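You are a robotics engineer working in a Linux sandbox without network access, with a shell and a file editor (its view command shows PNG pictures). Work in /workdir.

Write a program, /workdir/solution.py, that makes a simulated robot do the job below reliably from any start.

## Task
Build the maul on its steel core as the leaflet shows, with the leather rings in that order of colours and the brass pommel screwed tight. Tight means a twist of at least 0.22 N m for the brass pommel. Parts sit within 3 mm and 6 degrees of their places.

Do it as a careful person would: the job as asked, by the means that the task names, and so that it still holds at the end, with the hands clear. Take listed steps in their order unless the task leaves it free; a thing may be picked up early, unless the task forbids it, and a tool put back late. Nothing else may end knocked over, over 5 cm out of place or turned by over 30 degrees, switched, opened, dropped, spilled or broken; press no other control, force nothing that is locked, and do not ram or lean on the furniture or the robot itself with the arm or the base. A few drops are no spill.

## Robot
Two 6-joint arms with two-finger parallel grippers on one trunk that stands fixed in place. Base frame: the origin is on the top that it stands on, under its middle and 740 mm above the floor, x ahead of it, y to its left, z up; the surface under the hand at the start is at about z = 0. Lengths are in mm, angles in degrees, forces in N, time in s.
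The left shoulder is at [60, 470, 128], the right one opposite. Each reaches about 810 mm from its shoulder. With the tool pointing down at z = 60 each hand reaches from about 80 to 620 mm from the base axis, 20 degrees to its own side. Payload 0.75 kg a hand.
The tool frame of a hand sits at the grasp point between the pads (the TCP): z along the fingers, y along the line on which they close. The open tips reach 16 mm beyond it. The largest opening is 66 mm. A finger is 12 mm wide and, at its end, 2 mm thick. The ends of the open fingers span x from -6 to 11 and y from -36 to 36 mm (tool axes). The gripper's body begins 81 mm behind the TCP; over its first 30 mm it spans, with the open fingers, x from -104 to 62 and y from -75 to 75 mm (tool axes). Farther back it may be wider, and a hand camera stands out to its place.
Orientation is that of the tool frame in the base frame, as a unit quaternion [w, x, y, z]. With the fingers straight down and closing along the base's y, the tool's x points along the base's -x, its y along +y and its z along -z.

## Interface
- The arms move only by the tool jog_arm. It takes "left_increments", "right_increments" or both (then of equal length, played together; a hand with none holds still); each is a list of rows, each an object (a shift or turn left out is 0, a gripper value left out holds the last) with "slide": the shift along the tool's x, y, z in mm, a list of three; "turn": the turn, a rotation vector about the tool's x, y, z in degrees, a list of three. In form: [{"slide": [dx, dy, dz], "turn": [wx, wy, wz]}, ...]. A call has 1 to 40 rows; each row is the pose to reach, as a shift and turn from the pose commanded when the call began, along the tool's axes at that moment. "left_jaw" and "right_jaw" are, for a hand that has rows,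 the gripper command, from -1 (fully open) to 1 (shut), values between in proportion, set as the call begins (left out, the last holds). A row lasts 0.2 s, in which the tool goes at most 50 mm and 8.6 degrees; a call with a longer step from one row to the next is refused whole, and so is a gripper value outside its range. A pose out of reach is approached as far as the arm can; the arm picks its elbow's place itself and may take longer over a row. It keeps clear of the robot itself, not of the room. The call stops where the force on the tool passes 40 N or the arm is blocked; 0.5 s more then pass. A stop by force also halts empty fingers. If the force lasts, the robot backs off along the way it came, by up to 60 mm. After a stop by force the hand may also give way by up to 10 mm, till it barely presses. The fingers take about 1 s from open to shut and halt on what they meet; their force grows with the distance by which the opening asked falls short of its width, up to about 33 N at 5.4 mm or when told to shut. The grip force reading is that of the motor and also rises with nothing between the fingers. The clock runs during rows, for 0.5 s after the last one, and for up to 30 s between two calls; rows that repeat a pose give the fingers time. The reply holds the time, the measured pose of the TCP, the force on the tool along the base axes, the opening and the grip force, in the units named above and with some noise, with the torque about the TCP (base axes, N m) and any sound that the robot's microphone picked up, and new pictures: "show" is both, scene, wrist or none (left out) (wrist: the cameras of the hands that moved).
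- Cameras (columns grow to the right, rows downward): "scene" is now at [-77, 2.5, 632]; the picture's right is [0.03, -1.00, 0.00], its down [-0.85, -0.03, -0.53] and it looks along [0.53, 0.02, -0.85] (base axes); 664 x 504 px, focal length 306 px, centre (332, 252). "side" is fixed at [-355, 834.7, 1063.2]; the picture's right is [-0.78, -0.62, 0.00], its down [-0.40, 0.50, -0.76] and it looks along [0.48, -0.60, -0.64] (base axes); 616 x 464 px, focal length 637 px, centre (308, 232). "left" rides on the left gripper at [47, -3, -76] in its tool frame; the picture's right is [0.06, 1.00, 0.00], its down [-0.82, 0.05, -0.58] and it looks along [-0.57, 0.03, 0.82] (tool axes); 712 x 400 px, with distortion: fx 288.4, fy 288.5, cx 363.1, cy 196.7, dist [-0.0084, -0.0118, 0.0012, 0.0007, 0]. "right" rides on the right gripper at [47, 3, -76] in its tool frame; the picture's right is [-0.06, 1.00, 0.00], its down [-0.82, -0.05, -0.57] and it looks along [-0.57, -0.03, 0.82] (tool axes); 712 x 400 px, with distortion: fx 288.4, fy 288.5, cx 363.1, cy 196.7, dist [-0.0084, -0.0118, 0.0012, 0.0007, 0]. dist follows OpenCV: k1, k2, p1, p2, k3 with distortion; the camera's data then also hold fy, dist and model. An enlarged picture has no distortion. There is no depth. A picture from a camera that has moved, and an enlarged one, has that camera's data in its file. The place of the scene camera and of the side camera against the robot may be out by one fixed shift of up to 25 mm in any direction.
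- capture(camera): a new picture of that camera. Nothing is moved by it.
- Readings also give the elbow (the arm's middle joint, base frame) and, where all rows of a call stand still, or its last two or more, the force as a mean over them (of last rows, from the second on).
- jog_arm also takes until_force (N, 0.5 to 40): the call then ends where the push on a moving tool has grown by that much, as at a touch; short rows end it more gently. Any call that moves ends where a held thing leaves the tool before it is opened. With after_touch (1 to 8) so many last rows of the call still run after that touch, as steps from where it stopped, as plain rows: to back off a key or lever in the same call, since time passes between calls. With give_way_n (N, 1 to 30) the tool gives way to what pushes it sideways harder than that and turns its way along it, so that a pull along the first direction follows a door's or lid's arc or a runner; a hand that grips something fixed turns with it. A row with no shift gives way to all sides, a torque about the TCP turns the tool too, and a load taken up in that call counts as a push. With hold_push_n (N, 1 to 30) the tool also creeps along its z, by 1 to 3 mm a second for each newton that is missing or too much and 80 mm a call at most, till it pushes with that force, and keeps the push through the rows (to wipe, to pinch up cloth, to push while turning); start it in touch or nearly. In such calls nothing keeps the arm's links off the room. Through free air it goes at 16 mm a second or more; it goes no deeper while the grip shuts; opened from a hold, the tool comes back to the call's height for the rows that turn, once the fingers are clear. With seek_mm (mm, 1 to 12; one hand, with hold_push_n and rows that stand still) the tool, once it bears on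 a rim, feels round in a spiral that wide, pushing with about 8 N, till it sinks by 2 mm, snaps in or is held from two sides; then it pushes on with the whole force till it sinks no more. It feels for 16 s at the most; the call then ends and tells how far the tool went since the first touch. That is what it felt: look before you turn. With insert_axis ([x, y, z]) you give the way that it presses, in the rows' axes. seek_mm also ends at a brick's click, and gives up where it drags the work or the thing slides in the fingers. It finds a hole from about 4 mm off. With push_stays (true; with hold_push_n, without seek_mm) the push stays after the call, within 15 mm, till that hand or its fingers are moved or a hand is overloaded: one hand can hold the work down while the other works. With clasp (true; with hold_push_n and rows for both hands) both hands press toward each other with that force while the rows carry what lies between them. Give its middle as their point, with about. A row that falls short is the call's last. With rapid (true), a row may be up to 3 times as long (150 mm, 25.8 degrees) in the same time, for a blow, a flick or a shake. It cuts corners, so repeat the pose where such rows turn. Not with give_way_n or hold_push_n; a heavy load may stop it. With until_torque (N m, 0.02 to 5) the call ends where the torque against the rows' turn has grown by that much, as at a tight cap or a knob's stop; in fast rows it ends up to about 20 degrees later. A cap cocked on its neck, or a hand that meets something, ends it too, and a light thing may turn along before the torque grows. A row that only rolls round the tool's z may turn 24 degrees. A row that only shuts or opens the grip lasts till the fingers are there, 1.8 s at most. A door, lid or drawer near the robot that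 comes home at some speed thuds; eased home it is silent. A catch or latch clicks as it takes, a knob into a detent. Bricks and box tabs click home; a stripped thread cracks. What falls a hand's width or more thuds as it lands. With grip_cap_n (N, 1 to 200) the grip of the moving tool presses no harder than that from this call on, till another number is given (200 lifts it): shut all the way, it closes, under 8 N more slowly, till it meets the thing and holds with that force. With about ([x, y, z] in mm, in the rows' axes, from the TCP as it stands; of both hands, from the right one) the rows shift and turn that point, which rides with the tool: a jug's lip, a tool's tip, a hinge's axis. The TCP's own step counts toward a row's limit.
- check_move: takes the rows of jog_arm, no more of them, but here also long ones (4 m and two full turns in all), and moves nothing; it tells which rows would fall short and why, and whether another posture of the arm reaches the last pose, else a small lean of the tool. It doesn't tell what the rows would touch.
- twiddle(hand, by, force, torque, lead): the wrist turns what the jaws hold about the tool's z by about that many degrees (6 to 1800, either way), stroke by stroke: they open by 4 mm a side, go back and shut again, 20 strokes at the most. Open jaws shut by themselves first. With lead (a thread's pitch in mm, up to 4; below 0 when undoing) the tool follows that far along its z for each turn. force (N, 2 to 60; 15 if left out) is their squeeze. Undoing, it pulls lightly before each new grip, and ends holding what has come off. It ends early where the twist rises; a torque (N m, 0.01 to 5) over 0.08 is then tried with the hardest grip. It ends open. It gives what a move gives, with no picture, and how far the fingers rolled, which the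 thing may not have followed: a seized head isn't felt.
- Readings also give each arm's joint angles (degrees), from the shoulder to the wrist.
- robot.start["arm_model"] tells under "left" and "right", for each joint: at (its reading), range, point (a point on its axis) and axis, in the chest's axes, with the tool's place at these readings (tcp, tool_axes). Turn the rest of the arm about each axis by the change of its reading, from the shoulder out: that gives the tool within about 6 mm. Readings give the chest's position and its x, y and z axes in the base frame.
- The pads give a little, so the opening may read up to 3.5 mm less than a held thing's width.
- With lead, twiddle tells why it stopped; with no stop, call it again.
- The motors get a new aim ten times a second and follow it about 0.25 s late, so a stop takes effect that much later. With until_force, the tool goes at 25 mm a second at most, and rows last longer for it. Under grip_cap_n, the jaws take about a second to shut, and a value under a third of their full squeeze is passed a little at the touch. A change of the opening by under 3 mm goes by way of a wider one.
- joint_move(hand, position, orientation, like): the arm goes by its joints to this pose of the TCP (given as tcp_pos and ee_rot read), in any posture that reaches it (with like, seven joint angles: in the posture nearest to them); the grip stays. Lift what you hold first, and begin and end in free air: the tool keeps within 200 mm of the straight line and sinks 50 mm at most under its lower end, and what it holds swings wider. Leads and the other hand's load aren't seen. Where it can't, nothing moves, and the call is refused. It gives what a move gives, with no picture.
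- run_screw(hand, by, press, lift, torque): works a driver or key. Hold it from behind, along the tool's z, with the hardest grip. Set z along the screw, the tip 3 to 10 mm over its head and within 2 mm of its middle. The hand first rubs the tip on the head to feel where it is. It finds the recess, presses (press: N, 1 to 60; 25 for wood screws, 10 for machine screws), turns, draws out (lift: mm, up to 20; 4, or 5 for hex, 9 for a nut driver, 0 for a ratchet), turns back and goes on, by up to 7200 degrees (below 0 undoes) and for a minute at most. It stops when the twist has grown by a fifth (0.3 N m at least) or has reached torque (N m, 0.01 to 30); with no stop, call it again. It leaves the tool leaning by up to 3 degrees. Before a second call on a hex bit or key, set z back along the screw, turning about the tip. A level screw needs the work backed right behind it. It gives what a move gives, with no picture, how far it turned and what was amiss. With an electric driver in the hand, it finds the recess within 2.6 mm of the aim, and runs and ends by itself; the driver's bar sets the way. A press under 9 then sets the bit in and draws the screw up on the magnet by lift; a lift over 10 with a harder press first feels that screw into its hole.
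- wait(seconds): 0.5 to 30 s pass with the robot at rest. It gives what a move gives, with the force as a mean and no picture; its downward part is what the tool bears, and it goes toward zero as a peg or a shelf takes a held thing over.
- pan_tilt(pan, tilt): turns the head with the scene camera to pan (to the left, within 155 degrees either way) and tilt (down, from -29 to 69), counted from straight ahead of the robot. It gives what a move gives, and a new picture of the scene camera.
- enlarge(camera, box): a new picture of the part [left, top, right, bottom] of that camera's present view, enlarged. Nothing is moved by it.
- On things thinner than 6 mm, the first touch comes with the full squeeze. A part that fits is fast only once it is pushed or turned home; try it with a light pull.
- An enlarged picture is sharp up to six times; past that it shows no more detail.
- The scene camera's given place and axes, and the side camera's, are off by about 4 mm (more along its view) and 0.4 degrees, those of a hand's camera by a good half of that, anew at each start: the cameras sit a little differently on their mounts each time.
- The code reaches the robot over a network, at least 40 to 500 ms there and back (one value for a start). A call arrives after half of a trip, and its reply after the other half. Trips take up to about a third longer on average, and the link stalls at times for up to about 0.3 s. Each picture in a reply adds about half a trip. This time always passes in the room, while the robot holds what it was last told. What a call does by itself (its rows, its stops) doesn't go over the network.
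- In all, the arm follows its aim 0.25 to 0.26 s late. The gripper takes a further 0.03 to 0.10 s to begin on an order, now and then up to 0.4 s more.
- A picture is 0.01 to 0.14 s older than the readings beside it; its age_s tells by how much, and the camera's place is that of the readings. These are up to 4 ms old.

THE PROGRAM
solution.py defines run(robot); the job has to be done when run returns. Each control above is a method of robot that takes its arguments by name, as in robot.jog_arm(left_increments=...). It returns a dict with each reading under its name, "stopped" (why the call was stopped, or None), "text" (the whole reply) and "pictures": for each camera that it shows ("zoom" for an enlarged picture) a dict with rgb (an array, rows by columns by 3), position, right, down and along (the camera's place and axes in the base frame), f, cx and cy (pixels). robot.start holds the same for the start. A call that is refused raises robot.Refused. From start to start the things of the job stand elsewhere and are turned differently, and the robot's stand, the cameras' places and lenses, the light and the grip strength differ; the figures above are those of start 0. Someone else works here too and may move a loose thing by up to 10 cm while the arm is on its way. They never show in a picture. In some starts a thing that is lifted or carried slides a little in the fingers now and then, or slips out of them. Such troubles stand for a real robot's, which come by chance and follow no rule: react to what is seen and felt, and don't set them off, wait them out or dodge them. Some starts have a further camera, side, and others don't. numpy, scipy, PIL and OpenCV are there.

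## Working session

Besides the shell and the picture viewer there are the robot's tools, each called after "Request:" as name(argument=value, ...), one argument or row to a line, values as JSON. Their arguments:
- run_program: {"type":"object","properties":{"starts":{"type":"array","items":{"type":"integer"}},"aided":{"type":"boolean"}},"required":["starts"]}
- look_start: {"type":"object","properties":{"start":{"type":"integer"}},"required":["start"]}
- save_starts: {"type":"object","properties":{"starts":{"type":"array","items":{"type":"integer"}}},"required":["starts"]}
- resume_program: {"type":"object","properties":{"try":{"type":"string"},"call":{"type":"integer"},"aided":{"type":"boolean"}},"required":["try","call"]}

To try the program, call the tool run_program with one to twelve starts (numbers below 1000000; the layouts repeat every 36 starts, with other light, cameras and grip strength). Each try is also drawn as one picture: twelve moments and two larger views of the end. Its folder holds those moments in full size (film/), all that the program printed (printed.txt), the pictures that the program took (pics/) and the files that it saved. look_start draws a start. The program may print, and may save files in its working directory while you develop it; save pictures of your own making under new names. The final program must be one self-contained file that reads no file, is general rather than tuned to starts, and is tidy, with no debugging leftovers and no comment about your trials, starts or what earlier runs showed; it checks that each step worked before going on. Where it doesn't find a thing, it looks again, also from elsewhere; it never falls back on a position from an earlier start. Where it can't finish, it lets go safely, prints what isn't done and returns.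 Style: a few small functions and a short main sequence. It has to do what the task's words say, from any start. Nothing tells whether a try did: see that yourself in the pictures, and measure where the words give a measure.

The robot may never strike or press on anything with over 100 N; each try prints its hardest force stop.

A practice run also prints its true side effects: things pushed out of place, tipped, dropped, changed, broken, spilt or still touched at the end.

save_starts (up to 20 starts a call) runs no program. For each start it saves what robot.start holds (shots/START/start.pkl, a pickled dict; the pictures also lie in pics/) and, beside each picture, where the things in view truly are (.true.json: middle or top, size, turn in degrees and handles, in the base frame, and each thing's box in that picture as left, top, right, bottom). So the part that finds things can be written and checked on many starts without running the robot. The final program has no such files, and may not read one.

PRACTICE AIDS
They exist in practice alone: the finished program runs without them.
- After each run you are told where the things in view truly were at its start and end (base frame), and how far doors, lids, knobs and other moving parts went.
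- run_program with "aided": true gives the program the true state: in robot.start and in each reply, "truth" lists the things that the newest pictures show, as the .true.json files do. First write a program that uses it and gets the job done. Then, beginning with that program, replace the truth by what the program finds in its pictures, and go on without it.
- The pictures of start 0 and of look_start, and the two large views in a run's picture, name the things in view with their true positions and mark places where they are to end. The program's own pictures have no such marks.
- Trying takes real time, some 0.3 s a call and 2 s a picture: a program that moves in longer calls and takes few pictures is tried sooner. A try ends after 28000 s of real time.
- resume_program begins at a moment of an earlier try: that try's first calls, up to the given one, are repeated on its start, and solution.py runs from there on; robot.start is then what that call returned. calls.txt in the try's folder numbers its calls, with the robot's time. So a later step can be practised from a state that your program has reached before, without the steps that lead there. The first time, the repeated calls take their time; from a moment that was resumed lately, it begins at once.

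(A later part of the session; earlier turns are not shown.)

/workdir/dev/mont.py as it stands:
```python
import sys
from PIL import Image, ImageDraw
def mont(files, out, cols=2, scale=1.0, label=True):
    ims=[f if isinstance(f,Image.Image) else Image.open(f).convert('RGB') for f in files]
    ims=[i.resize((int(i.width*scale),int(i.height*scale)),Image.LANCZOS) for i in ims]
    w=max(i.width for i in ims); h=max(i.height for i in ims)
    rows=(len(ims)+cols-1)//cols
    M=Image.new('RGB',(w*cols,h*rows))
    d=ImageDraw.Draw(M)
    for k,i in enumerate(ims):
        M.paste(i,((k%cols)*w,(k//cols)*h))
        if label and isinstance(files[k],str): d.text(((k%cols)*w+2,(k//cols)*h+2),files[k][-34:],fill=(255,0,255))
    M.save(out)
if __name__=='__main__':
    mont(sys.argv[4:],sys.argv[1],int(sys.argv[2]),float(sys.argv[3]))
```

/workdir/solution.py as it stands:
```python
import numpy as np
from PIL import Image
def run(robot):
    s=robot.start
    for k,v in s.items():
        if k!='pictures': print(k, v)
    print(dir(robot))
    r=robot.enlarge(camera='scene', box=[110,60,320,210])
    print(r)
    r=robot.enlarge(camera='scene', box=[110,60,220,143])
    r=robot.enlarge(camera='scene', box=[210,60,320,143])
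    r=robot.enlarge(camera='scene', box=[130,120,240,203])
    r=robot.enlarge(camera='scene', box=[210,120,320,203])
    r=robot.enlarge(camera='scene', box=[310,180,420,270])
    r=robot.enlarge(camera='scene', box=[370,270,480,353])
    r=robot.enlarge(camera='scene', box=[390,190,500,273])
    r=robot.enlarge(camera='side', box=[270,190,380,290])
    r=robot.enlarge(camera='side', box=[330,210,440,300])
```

View /workdir/tmp/a.png

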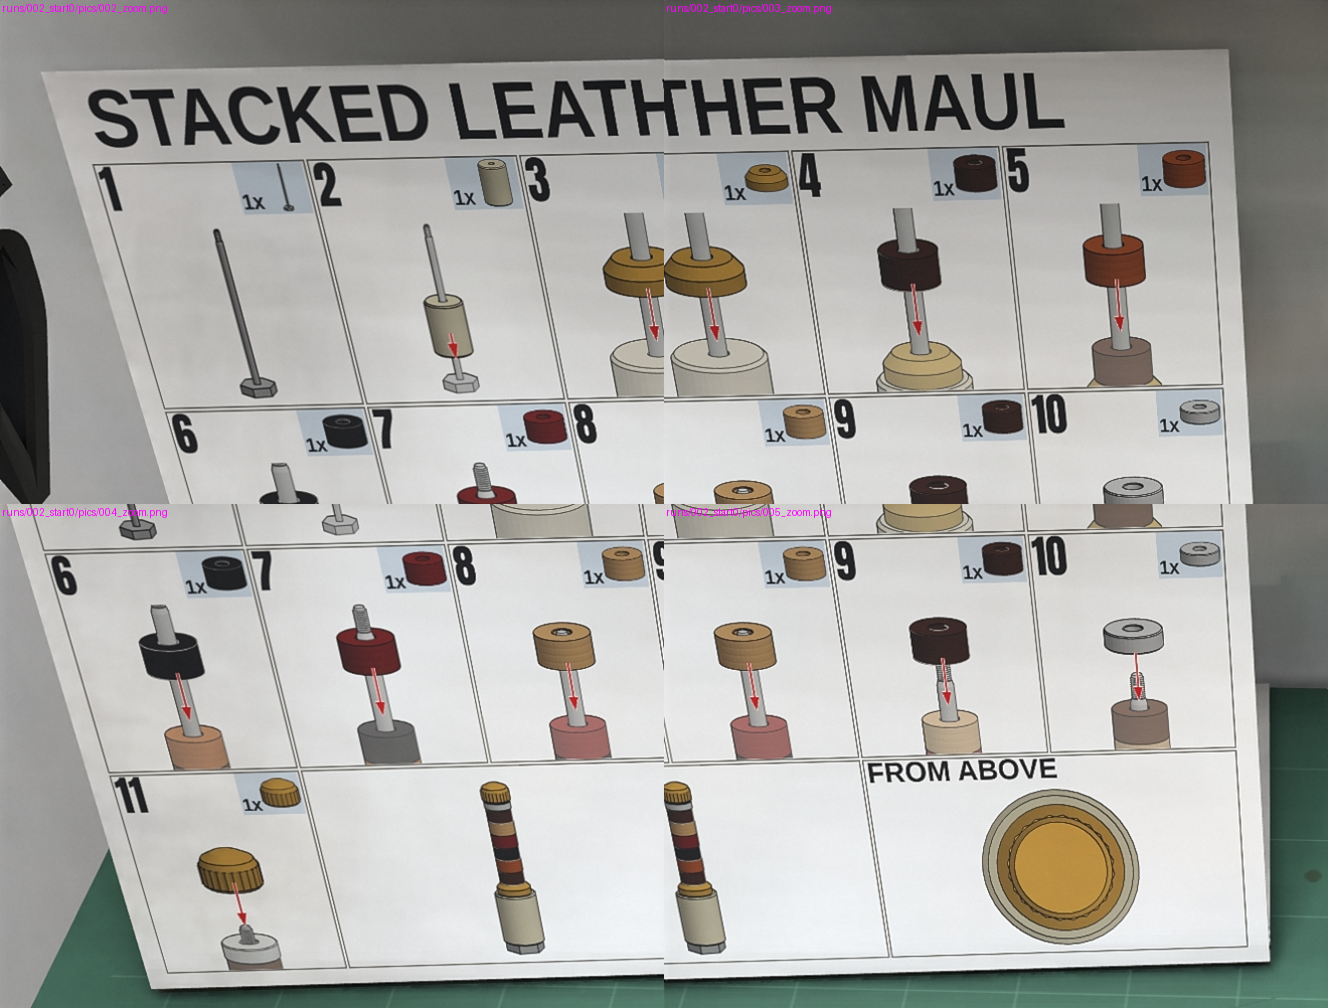

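View /workdir/tmp/b.png

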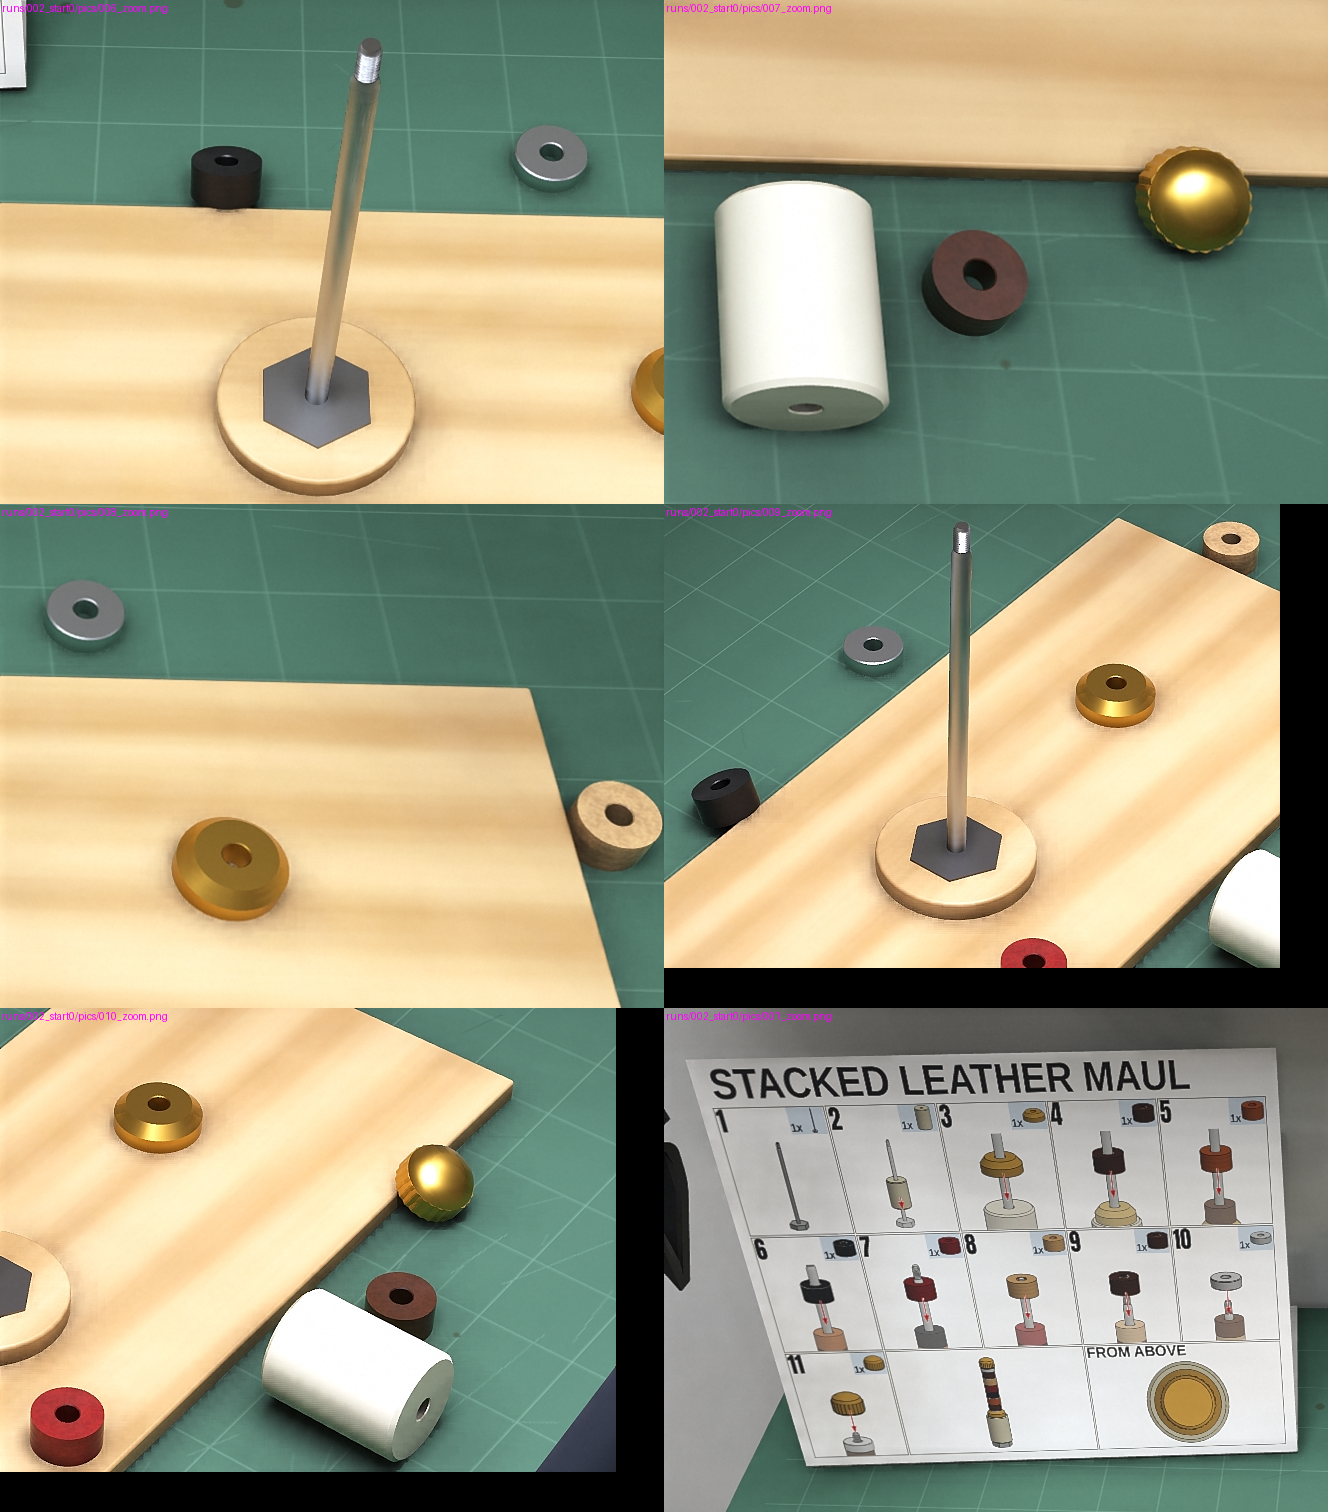

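```bash
cd /workdir && python3 dev/mont.py tmp/a.png 3 0.9 shots/{1,2,3,4,5,6,7,8,9}/pics/000_scene.png; python3 dev/mont.py tmp/b.png 3 0.9 shots/{10,11,12,13,14,15,16,17,18}/pics/000_scene.png
python3 - <<'EOF'
import json,glob
for s in range(20):
    T={}
    th=json.load(open(f'shots/{s}/pics/000_scene.true.json'))['things']
    out=[]
    for t in th:
        n=t['name']
        if n in('maul head','brass guard','leather grip ring','ferrule','brass pommel'):
            out.append(f"{n.split()[-1][:2]}({t['centre'][0]:.0f},{t['centre'][1]:.0f},{t['centre'][2]:.0f}{',T%d'%t['tilt'] if t['tilt'] else ''})")
    print(s,' '.join(out))
    print('    ',' '.join(f"{t['name']}({t['centre'][0]:.0f},{t['centre'][1]:.0f},y{t.get('yaw')})" for t in th if t['name'] not in('maul head','brass guard','leather grip ring','ferrule','brass pommel','maul core')))
EOF
python3 - <<'EOF'
import json
for s in range(20):
    th=json.load(open(f'/workdir/shots/{s}/pics/000_scene.true.json'))['things']
    d={}
    for t in th:
        if t['name'] in('maul head','brass guard','leather grip ring','ferrule','brass pommel','maul core','maul kit board','leaflet'): d[t['name'].split()[-1]]=[int(v) for v in t['size']]
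    print(s,*d.values())
EOF
```

```text
0 he(140,-102,26,T90) gu(321,-203,19) ri(157,-168,9) ri(333,219,21) ri(435,-7,14,T25) ri(226,1,21) ri(351,-363,9) ri(201,94,21) fe(459,-161,5) po(187,-248,18,T28)
     polishing cloth(305,433,yNone) leaflet(578,307,y-86.0) polishing cloth(331,-549,yNone) maul kit board(310,-45,y-90.0)
1 he(401,-159,47) gu(223,-285,19) ri(191,123,16,T34) ri(289,17,21) ri(282,-133,21) ri(183,-115,9) ri(352,-331,21) ri(407,12,21) fe(185,276,5) po(318,-226,23)
     maul kit board(310,-45,y-90.0) leaflet(569,325,y-94.0) polishing cloth(305,433,yNone) polishing cloth(331,-549,yNone)
2 he(333,216,47) gu(171,-137,7) ri(156,-64,9) ri(429,238,16,T35) ri(339,28,21) ri(401,118,21) ri(230,65,21) ri(168,21,9) fe(424,32,15,T44) po(237,-367,11)
     maul kit board(310,-45,y-90.0) leaflet(564,273,y-90.0) polishing cloth(305,433,yNone)
3 he(345,162,47) gu(254,-188,19) ri(228,-259,9) ri(492,27,9) ri(281,-29,21) ri(428,97,21) ri(507,-119,9) ri(298,89,21) fe(283,253,17) po(215,-59,11)
     maul kit board(360,5,y-90.0) leaflet(612,288,y-92.0) polishing cloth(354,483,yNone)
4 he(294,285,40,T15) gu(228,-125,13,T16) ri(337,-218,21) ri(401,18,21) ri(263,71,21) ri(499,207,9) ri(411,104,21) ri(401,248,21) fe(340,76,17) po(295,-84,23)
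     maul kit board(360,-45,y-90.0) polishing cloth(355,433,yNone) leaflet(639,252,y-92.0)
5 he(192,41,27,T90) gu(245,-336,17,T33) ri(407,31,21) ri(223,-186,9) ri(422,-151,21) ri(291,-140,21) ri(480,-249,16,T31) ri(434,-90,21) fe(429,261,14,T37) po(366,-206,23)
     maul kit board(360,-45,y-90.0) leaflet(595,190,y-93.0) polishing cloth(355,433,yNone)
6 he(388,138,47) gu(157,-208,7) ri(310,-130,21) ri(226,-43,21) ri(451,-135,9) ri(440,-37,9) ri(175,-127,9) ri(418,30,21) fe(163,231,5) po(376,-190,23)
     maul kit board(310,-45,y-90.0) leaflet(578,319,y-88.0) polishing cloth(305,433,yNone)
7 he(170,77,40,T15) gu(435,-187,14,T20) ri(430,-14,16,T32) ri(259,162,21) ri(219,-293,21) ri(236,227,21) ri(368,-277,21) ri(279,-71,21) fe(408,71,17) po(416,-94,23)
     polishing cloth(304,483,yNone) leaflet(557,293,y-91.0) maul kit board(310,5,y-90.0) polishing cloth(331,-499,yNone)
8 he(386,263,47) gu(210,-72,7) ri(350,-78,21) ri(479,-81,16,T34) ri(210,-185,9) ri(461,199,21) ri(275,-77,21) ri(341,180,21) fe(245,110,14,T41) po(359,-159,23)
     maul kit board(360,5,y-90.0) leaflet(597,352,y-88.0) polishing cloth(354,483,yNone)
9 he(164,286,35) gu(298,-21,19) ri(313,-268,16,T90) ri(431,166,15,T31) ri(361,-38,21) ri(381,-92,21) ri(167,-173,9) ri(317,251,21) fe(201,202,17) po(175,125,11)
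     maul kit board(310,55,y-90.0) leaflet(568,324,y-94.0) polishing cloth(331,-449,yNone)
10 he(269,42,47) gu(266,-285,19) ri(224,-174,9) ri(481,211,15,T29) ri(324,-356,15,T30) ri(302,264,16,T35) ri(490,-193,9) ri(290,-147,21) fe(214,208,5) po(368,-237,23)
     maul kit board(360,-45,y-90.0) polishing cloth(381,-549,yNone) leaflet(628,254,y-88.0)
11 he(225,127,47) gu(410,-321,19) ri(270,-103,21) ri(446,-122,9) ri(404,-200,21) ri(343,-151,21) ri(160,-197,9) ri(172,-97,9) fe(325,312,5) po(402,29,23)
     maul kit board(310,-45,y-90.0) leaflet(575,272,y-89.0) polishing cloth(305,433,yNone)
12 he(131,169,26,T90) gu(186,-187,14,T21) ri(332,-233,21) ri(340,124,21) ri(447,-74,9) ri(361,381,9) ri(241,-97,21) ri(347,279,21) fe(366,211,17) po(318,-116,23)
     maul kit board(310,55,y-90.0) leaflet(584,318,y-92.0) polishing cloth(331,-449,yNone)
13 he(216,226,35) gu(368,-281,19) ri(239,-252,15,T30) ri(392,-142,21) ri(300,-242,21) ri(480,-5,16,T33) ri(292,-67,21) ri(367,224,21) fe(175,-57,5) po(495,-157,11)
     maul kit board(360,5,y-90.0) polishing cloth(381,-499,yNone)
14 he(389,122,47) gu(420,-234,19) ri(334,-241,21) ri(453,85,21) ri(289,-180,21) ri(509,83,9) ri(386,-163,21) ri(349,212,21) fe(421,347,17) po(467,-25,23)
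     maul kit board(360,55,y-90.0) polishing cloth(381,-449,yNone) leaflet(615,388,y-96.0)
15 he(183,300,26,T90) gu(370,-99,19) ri(438,-56,21) ri(313,-180,21) ri(261,-112,21) ri(315,315,16,T33) ri(452,-209,21) ri(469,178,21) fe(299,35,17) po(425,12,23)
     maul kit board(360,5,y-90.0) leaflet(628,257,y-88.0) polishing cloth(354,483,yNone)
16 he(376,307,47) gu(481,-33,15,T23) ri(437,64,21) ri(371,-23,21) ri(242,182,17,T37) ri(469,140,21) ri(378,112,21) ri(217,283,9) fe(398,-89,17) po(461,-143,23)
     maul kit board(360,55,y-90.0) polishing cloth(354,533,yNone) leaflet(620,426,y-91.0)
17 he(469,340,40,T57) gu(189,-4,15,T23) ri(432,-187,15,T29) ri(393,79,21) ri(211,-147,21) ri(309,364,16,T34) ri(292,132,21) ri(182,148,9) fe(218,359,15,T44) po(325,-34,23)
     maul kit board(310,55,y-90.0) leaflet(588,382,y-88.0) polishing cloth(305,533,yNone)
18 he(452,17,35) gu(165,-196,7) ri(397,165,21) ri(217,121,21) ri(413,-194,21) ri(162,160,9) ri(233,-280,9) ri(162,44,9) fe(278,-51,17) po(434,-86,17,T26)
     maul kit board(310,55,y-90.0) polishing cloth(331,-449,yNone) leaflet(559,424,y-87.0)
19 he(303,301,26,T90) gu(430,-101,15,T24) ri(412,13,21) ri(401,95,21) ri(336,-105,21) ri(163,-1,9) ri(334,-314,21) ri(444,155,9) fe(349,149,17) po(239,23,23)
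     maul kit board(310,-45,y-90.0) leaflet(581,262,y-89.0) polishing cloth(305,433,yNone)
0 [54, 53, 70] [44, 42, 14] [33, 31, 17] [34, 33, 10] [37, 36, 22] [420, 193, 265] [44, 51, 219] [600, 220, 23]
1 [54, 53, 70] [44, 42, 14] [33, 31, 17] [34, 33, 10] [37, 36, 22] [44, 51, 219] [600, 220, 23] [420, 193, 265]
2 [54, 53, 70] [44, 42, 14] [33, 31, 17] [34, 33, 10] [37, 36, 22] [44, 51, 219] [600, 220, 23] [420, 193, 265]
3 [54, 53, 70] [44, 42, 14] [33, 31, 17] [34, 33, 10] [37, 36, 22] [44, 51, 219] [600, 220, 23] [420, 193, 265]
4 [54, 53, 70] [44, 42, 14] [33, 31, 17] [34, 33, 10] [37, 36, 22] [44, 51, 219] [600, 220, 23] [420, 193, 265]
5 [54, 53, 70] [44, 42, 14] [33, 31, 17] [34, 33, 10] [37, 36, 22] [44, 51, 219] [600, 220, 23] [420, 193, 265]
6 [54, 53, 70] [44, 42, 14] [33, 31, 17] [34, 33, 10] [37, 36, 22] [44, 51, 219] [600, 220, 23] [420, 193, 265]
7 [54, 53, 70] [44, 42, 14] [33, 31, 17] [34, 33, 10] [37, 36, 22] [44, 51, 219] [420, 193, 265] [600, 220, 23]
8 [54, 53, 70] [44, 42, 14] [33, 31, 17] [34, 33, 10] [37, 36, 22] [44, 51, 219] [600, 220, 23] [420, 193, 265]
9 [54, 53, 70] [44, 42, 14] [33, 31, 17] [34, 33, 10] [37, 36, 22] [44, 51, 219] [600, 220, 23] [420, 193, 265]
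10 [54, 53, 70] [44, 42, 14] [33, 31, 17] [34, 33, 10] [37, 36, 22] [44, 51, 219] [600, 220, 23] [420, 193, 265]
11 [54, 53, 70] [44, 42, 14] [33, 31, 17] [34, 33, 10] [37, 36, 22] [44, 51, 219] [600, 220, 23] [420, 193, 265]
12 [54, 53, 70] [44, 42, 14] [33, 31, 17] [34, 33, 10] [37, 36, 22] [44, 51, 219] [600, 220, 23] [420, 193, 265]
13 [54, 53, 70] [44, 42, 14] [33, 31, 17] [34, 33, 10] [37, 36, 22] [44, 51, 219] [600, 220, 23]
14 [54, 53, 70] [44, 42, 14] [33, 31, 17] [34, 33, 10] [37, 36, 22] [44, 51, 219] [600, 220, 23] [420, 193, 265]
15 [54, 53, 70] [44, 42, 14] [33, 31, 17] [34, 33, 10] [37, 36, 22] [44, 51, 219] [600, 220, 23] [420, 193, 265]
16 [54, 53, 70] [44, 42, 14] [33, 31, 17] [34, 33, 10] [37, 36, 22] [44, 51, 219] [600, 220, 23] [420, 193, 265]
17 [54, 53, 70] [44, 42, 14] [33, 31, 17] [34, 33, 10] [37, 36, 22] [44, 51, 219] [600, 220, 23] [420, 193, 265]
18 [54, 53, 70] [44, 42, 14] [33, 31, 17] [34, 33, 10] [37, 36, 22] [44, 51, 219] [600, 220, 23] [420, 193, 265]
19 [54, 53, 70] [44, 42, 14] [33, 31, 17] [34, 33, 10] [37, 36, 22] [44, 51, 219] [600, 220, 23] [420, 193, 265]
```

View /workdir/tmp/a.png

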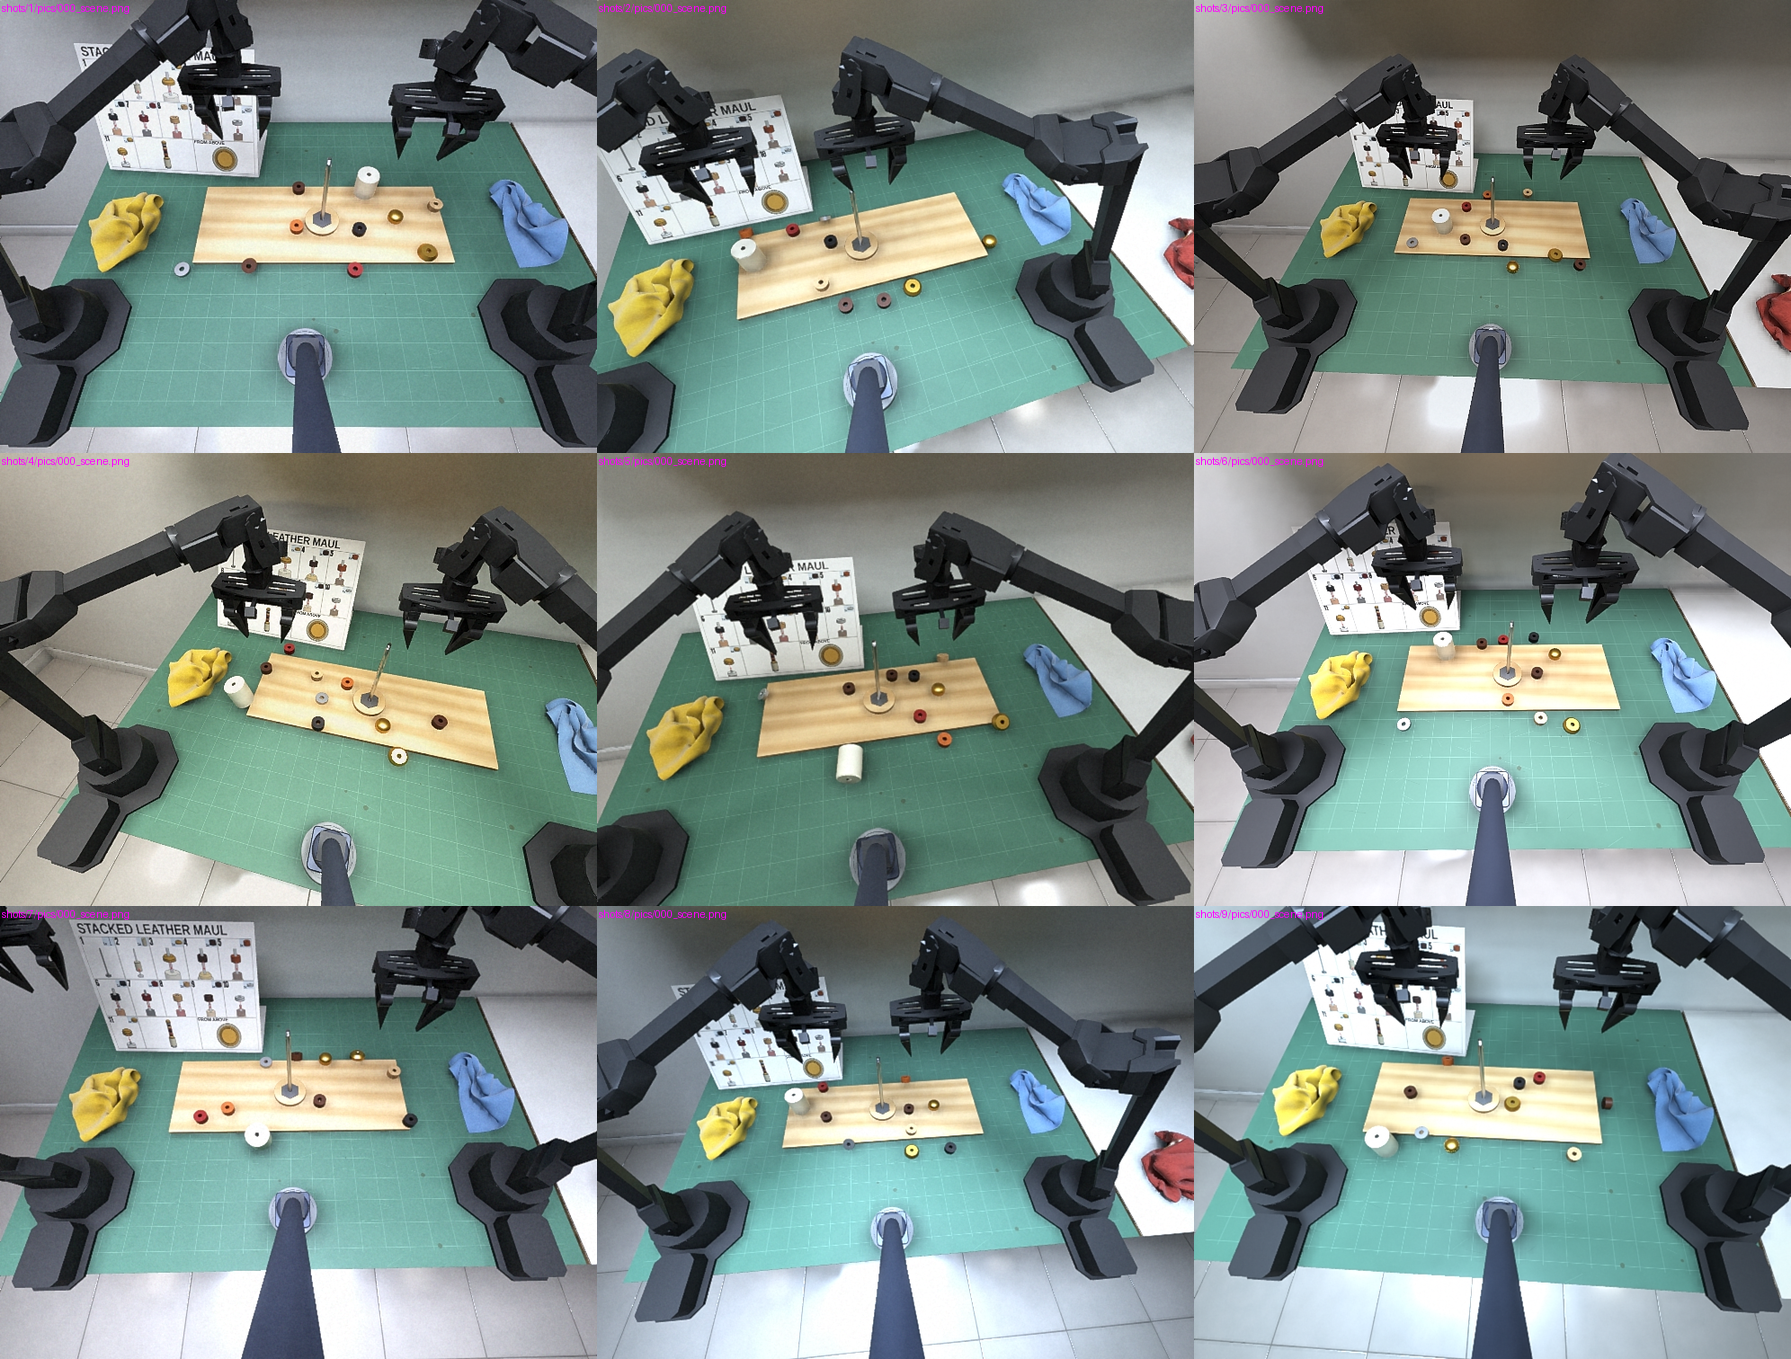

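View /workdir/tmp/b.png

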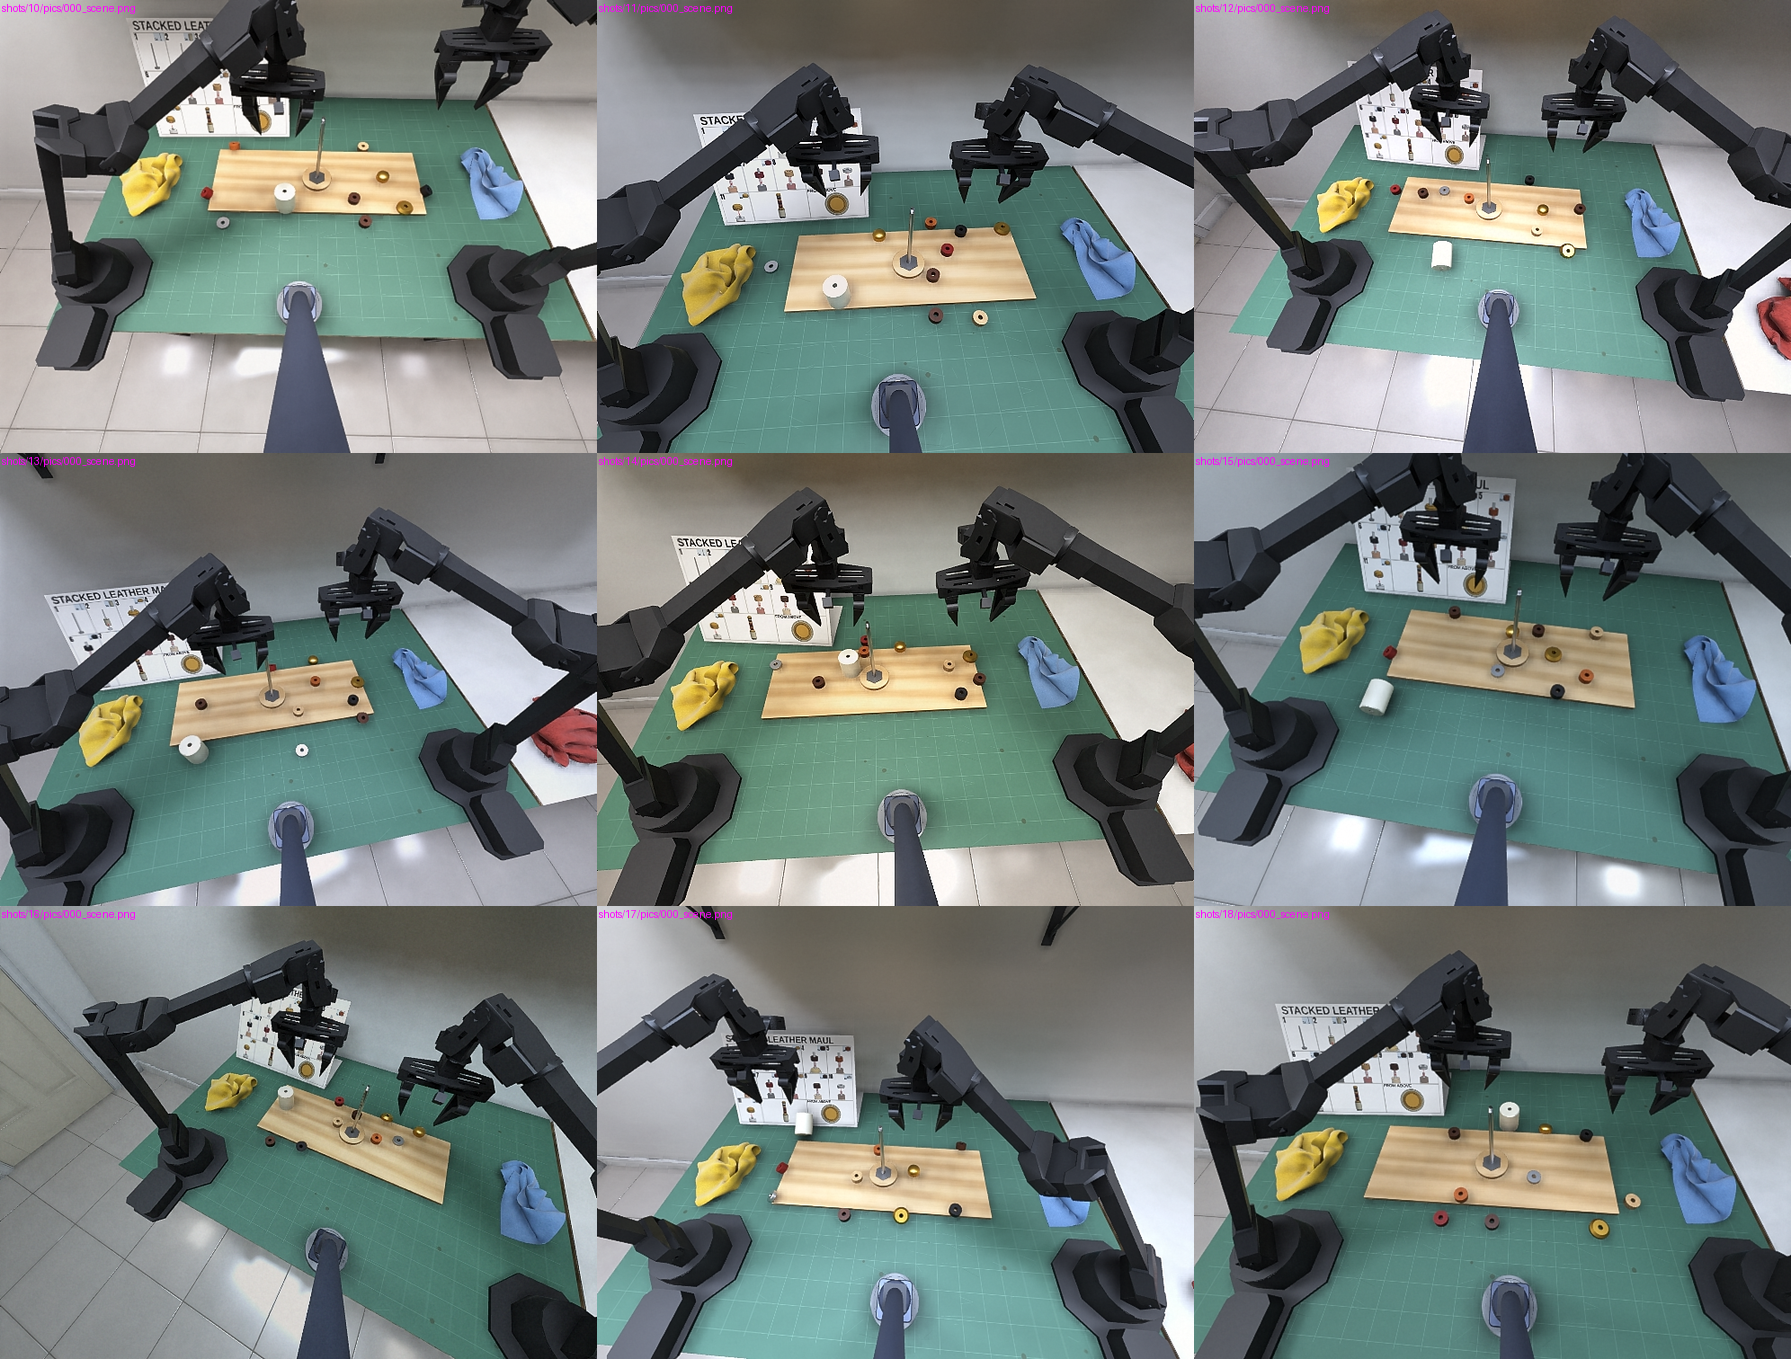

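```bash
cd /workdir && python3 - <<'EOF'
import pickle,numpy as np,json
for s in range(20):
    d=pickle.load(open(f'shots/{s}/start.pkl','rb'))
    m=d['arm_model']; p=d['pictures']
    th=json.load(open(f'shots/{s}/pics/000_scene.true.json'))['things']
    c=[t for t in th if t['name']=='maul core'][0]['centre']
    print(s,c[:2],m['left']['point'][1],m['right']['point'][1],d['chest position'],d['left_tcp_pos'],d['right_tcp_pos'],d['head pan, tilt'],p['scene']['position'],p['scene']['f'],p['left']['f'],p['right']['f'],p['left']['rgb'].shape[:2],'side' in p)
EOF
python3 -c "import mujoco" ; pip list 2>/dev/null | head -40; python3 --version
```

```text
0 [310.0, -45.0] [60.0, 470.0, 0.0] [60.0, -470.0, 0.0] [-0.1, 0.0, 128.0] [396.6, 470.3, 267.0] [356.3, -365.2, 271.8] [1.7, 57.8] [-77.    2.5 632. ] 306.1 288.4 288.4 (400, 712) True
1 [310.0, -45.0] [60.0, 470.0, 0.0] [60.0, -470.0, 0.0] [0.1, -0.0, 128.0] [337.5, 106.9, 269.1] [294.3, -196.8, 270.4] [-0.1, 59.3] [-7.910e+01 -1.000e-01  6.299e+02] 321.5 288.4 288.4 (400, 712) True
2 [310.0, -45.0] [60.0, 470.0, 0.0] [60.0, -470.0, 0.0] [-0.0, -0.1, 128.0] [316.1, 161.5, 269.8] [279.1, -78.0, 269.6] [-16.0, 54.2] [-75.1 -24.4 637.4] 321.5 288.4 288.4 (400, 712) True
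3 [360.0, 5.0] [60.0, 470.0, 0.0] [60.0, -470.0, 0.0] [0.1, 0.0, 128.0] [322.7, 146.6, 270.6] [335.1, -113.5, 269.7] [1.6, 56.4] [-75.    2.4 634. ] 251.4 288.4 288.4 (400, 712) True
4 [360.0, -45.0] [60.0, 470.0, 0.0] [60.0, -470.0, 0.0] [0.1, -0.0, 128.2] [297.4, 192.7, 270.9] [337.7, -106.9, 269.3] [14.1, 53.2] [-73.1  21.9 638.9] 312.4 288.4 288.4 (400, 712) True
5 [360.0, -45.0] [60.0, 470.0, 0.0] [60.0, -470.0, 0.0] [0.1, -0.1, 127.9] [337.8, 106.4, 269.6] [311.8, -168.0, 270.5] [-9.0, 51.4] [-69.1 -14.5 641.7] 323.5 288.4 288.4 (400, 712) True
6 [310.0, -45.0] [60.0, 470.0, 0.0] [60.0, -470.0, 0.0] [-0.0, 0.0, 128.0] [330.5, 128.0, 270.0] [257.9, -132.3, 297.2] [-0.3, 59.3] [-7.920e+01 -4.000e-01  6.298e+02] 274.8 288.4 288.4 (400, 712) True
7 [310.0, 5.0] [60.0, 470.0, 0.0] [60.0, -470.0, 0.0] [-0.1, 0.2, 128.0] [396.7, 470.9, 269.9] [293.9, -199.4, 271.1] [-1.3, 64.3] [-87.1  -1.7 623.1] 308.3 288.4 288.4 (400, 712) True
8 [360.0, 5.0] [60.0, 470.0, 0.0] [60.0, -470.0, 0.0] [0.1, 0.0, 128.0] [329.2, 132.3, 269.8] [338.2, -106.0, 269.9] [-4.6, 60.5] [-81.1  -6.3 628.2] 257.2 288.4 288.4 (400, 712) True
9 [310.0, 55.0] [60.0, 470.0, 0.0] [60.0, -470.0, 0.0] [0.0, -0.0, 128.1] [316.3, 159.5, 270.7] [324.6, -142.8, 270.0] [3.5, 65.0] [-88.4   4.4 622.2] 298.5 288.4 288.4 (400, 712) True
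10 [360.0, -45.0] [60.0, 470.0, 0.0] [60.0, -470.0, 0.0] [-0.0, -0.0, 128.1] [287.1, 45.0, 268.7] [313.6, -277.5, 313.0] [0.9, 63.1] [-85.1   1.2 624.7] 285.4 288.4 288.4 (400, 712) True
11 [310.0, -45.0] [60.0, 470.0, 0.0] [60.0, -470.0, 0.0] [0.0, 0.1, 128.0] [339.9, 100.2, 268.6] [305.3, -179.9, 270.3] [-3.3, 51.8] [-68.6  -5.3 641.2] 309.5 288.4 288.4 (400, 712) True
12 [310.0, 55.0] [60.0, 470.0, 0.0] [60.0, -470.0, 0.0] [-0.0, -0.1, 127.9] [326.9, 137.1, 270.6] [328.4, -132.2, 270.4] [5.3, 60.7] [-81.6   7.3 628. ] 252.1 288.4 288.4 (400, 712) True
13 [360.0, 5.0] [60.0, 470.0, 0.0] [60.0, -470.0, 0.0] [-0.0, -0.2, 128.1] [284.0, 58.3, 268.9] [302.4, -185.2, 304.5] [-10.2, 52.7] [-71.1 -15.9 639.7] 260.7 288.4 288.4 (400, 712) True
14 [360.0, 55.0] [60.0, 470.0, 0.0] [60.0, -470.0, 0.0] [0.1, 0.1, 128.0] [335.5, 114.9, 269.6] [316.2, -159.4, 271.0] [-3.0, 55.9] [-74.2  -4.4 634.7] 289.2 288.4 288.4 (400, 712) True
15 [360.0, 5.0] [60.0, 470.0, 0.0] [60.0, -470.0, 0.0] [0.0, -0.1, 127.9] [332.5, 123.8, 269.2] [336.0, -114.2, 269.4] [7.8, 60.2] [-81.3  10.7 628.6] 324.0 288.4 288.4 (400, 712) True
16 [360.0, 55.0] [60.0, 470.0, 0.0] [60.0, -470.0, 0.0] [-0.0, 0.1, 128.2] [294.4, 197.7, 294.4] [284.6, -57.9, 269.0] [26.6, 55.8] [-83.1  38.5 634.9] 250.6 288.4 288.4 (400, 712) True
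17 [310.0, 55.0] [60.0, 470.0, 0.0] [60.0, -470.0, 0.0] [-0.2, 0.0, 128.1] [315.1, 276.2, 303.8] [288.5, -30.5, 268.3] [4.2, 49.9] [-66.3   6.8 644.2] 268.2 288.4 288.4 (400, 712) True
18 [310.0, 55.0] [60.0, 470.0, 0.0] [60.0, -470.0, 0.0] [-0.1, -0.0, 128.1] [339.4, 103.2, 269.7] [295.3, -195.8, 270.6] [3.8, 53.1] [-70.3   6.  639.1] 314.6 288.4 288.4 (400, 712) True
19 [310.0, -45.0] [60.0, 470.0, 0.0] [60.0, -470.0, 0.0] [-0.0, 0.1, 128.0] [334.8, 117.6, 269.7] [326.1, -140.0, 269.7] [2.7, 56.1] [-74.6   4.  634.4] 342.4 288.4 288.4 (400, 712) True
Python 3.13.15
```

```bash
cd /workdir && cat > dev/lib0.py <<'EOF'
import numpy as np, cv2, pickle, time
from scipy.spatial.transform import Rotation as Rot
np.set_printoptions(precision=1, suppress=True, linewidth=200)
def q2m(q): return Rot.from_quat([q[1],q[2],q[3],q[0]]).as_matrix()
def m2q(R):
    x,y,z,w=Rot.from_matrix(R).as_quat(); return [float(w),float(x),float(y),float(z)]
def rv(v): return Rot.from_rotvec(np.asarray(v,float),degrees=True).as_matrix()
def torv(R): return Rot.from_matrix(R).as_rotvec(degrees=True)
DOWN=np.diag([-1.,1,-1])
def tool(yaw,pitch=0):
    "fingers point down, leaning by pitch toward heading yaw"
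    return rv([0,0,yaw])@rv([0,-pitch,0])@DOWN
class Bot:
    def __init__(s,robot):
        s.r=robot; s.s=dict(robot.start); s.log=[]
    def call(s,name,**k):
        r=getattr(s.r,name)(**k)
        s.s.update({a:b for a,b in r.items()})
        return r
    def pose(s,h): return np.array(s.s[h+'_tcp_pos']),q2m(s.s[h+'_ee_rot'])
    def rows(s,d,w,step=40,turn=8,hold=0):
        n=int(max(1,np.ceil(np.linalg.norm(d)/step),np.ceil(np.linalg.norm(w)/turn)))
        return [dict(slide=(d*min(i,n)/n).tolist(),turn=(w*min(i,n)/n).tolist()) for i in range(1,n+1+hold)]
    def move(s,h,p,R=None,step=40,turn=8,hold=0,jaw=None,**k):
        p0,R0=s.pose(h)
        if R is None: R=R0
        if jaw is not None: k[h+'_jaw']=jaw
        return s.call('jog_arm',**{h+'_increments':s.rows(R0.T@(np.array(p)-p0),torv(R0.T@R),step,turn,hold)},**k)
def proj(c,P):
    d=np.asarray(P,float)-c['position']; z=d@c['along']
    return np.stack([c['cx']+c['f']*(d@c['right'])/z,c['cy']+c['f']*(d@c['down'])/z],-1)
EOF
cat dev/lib0.py > solution.py; cat >> solution.py <<'EOF'
def run(robot):
    b=Bot(robot)
    t0=time.time()
    for h,sg in(('left',1),('right',-1)):
        p,R=b.pose(h)
        r=b.move(h,[290,sg*330,290],tool(-sg*30))
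        r=b.move(h,[300,sg*560,250],tool(sg*20))
        print(r['text'])
    print(time.time()-t0)
    r=b.call('pan_tilt',pan=25,tilt=36)
    c=r['pictures']['scene']
    hw=c['f']*0.45
    r=b.call('enlarge',camera='scene',box=[332-hw,252-hw*.76,332+hw,252+hw*.76])
    r=b.call('pan_tilt',pan=0,tilt=58)
    c=r['pictures']['scene']
    hw=c['f']*0.66
    r=b.call('enlarge',camera='scene',box=[332-hw,252-hw*.76,332+hw,252+hw*.76])
    hw=c['f']*0.36
    for k in(-1,1):
        u=332+k*c['f']*0.32
        r=b.call('enlarge',camera='scene',box=[u-hw,252-hw*.76,u+hw,252+hw*.76])
    print(time.time()-t0)
EOF
```

```text
(no output)
```

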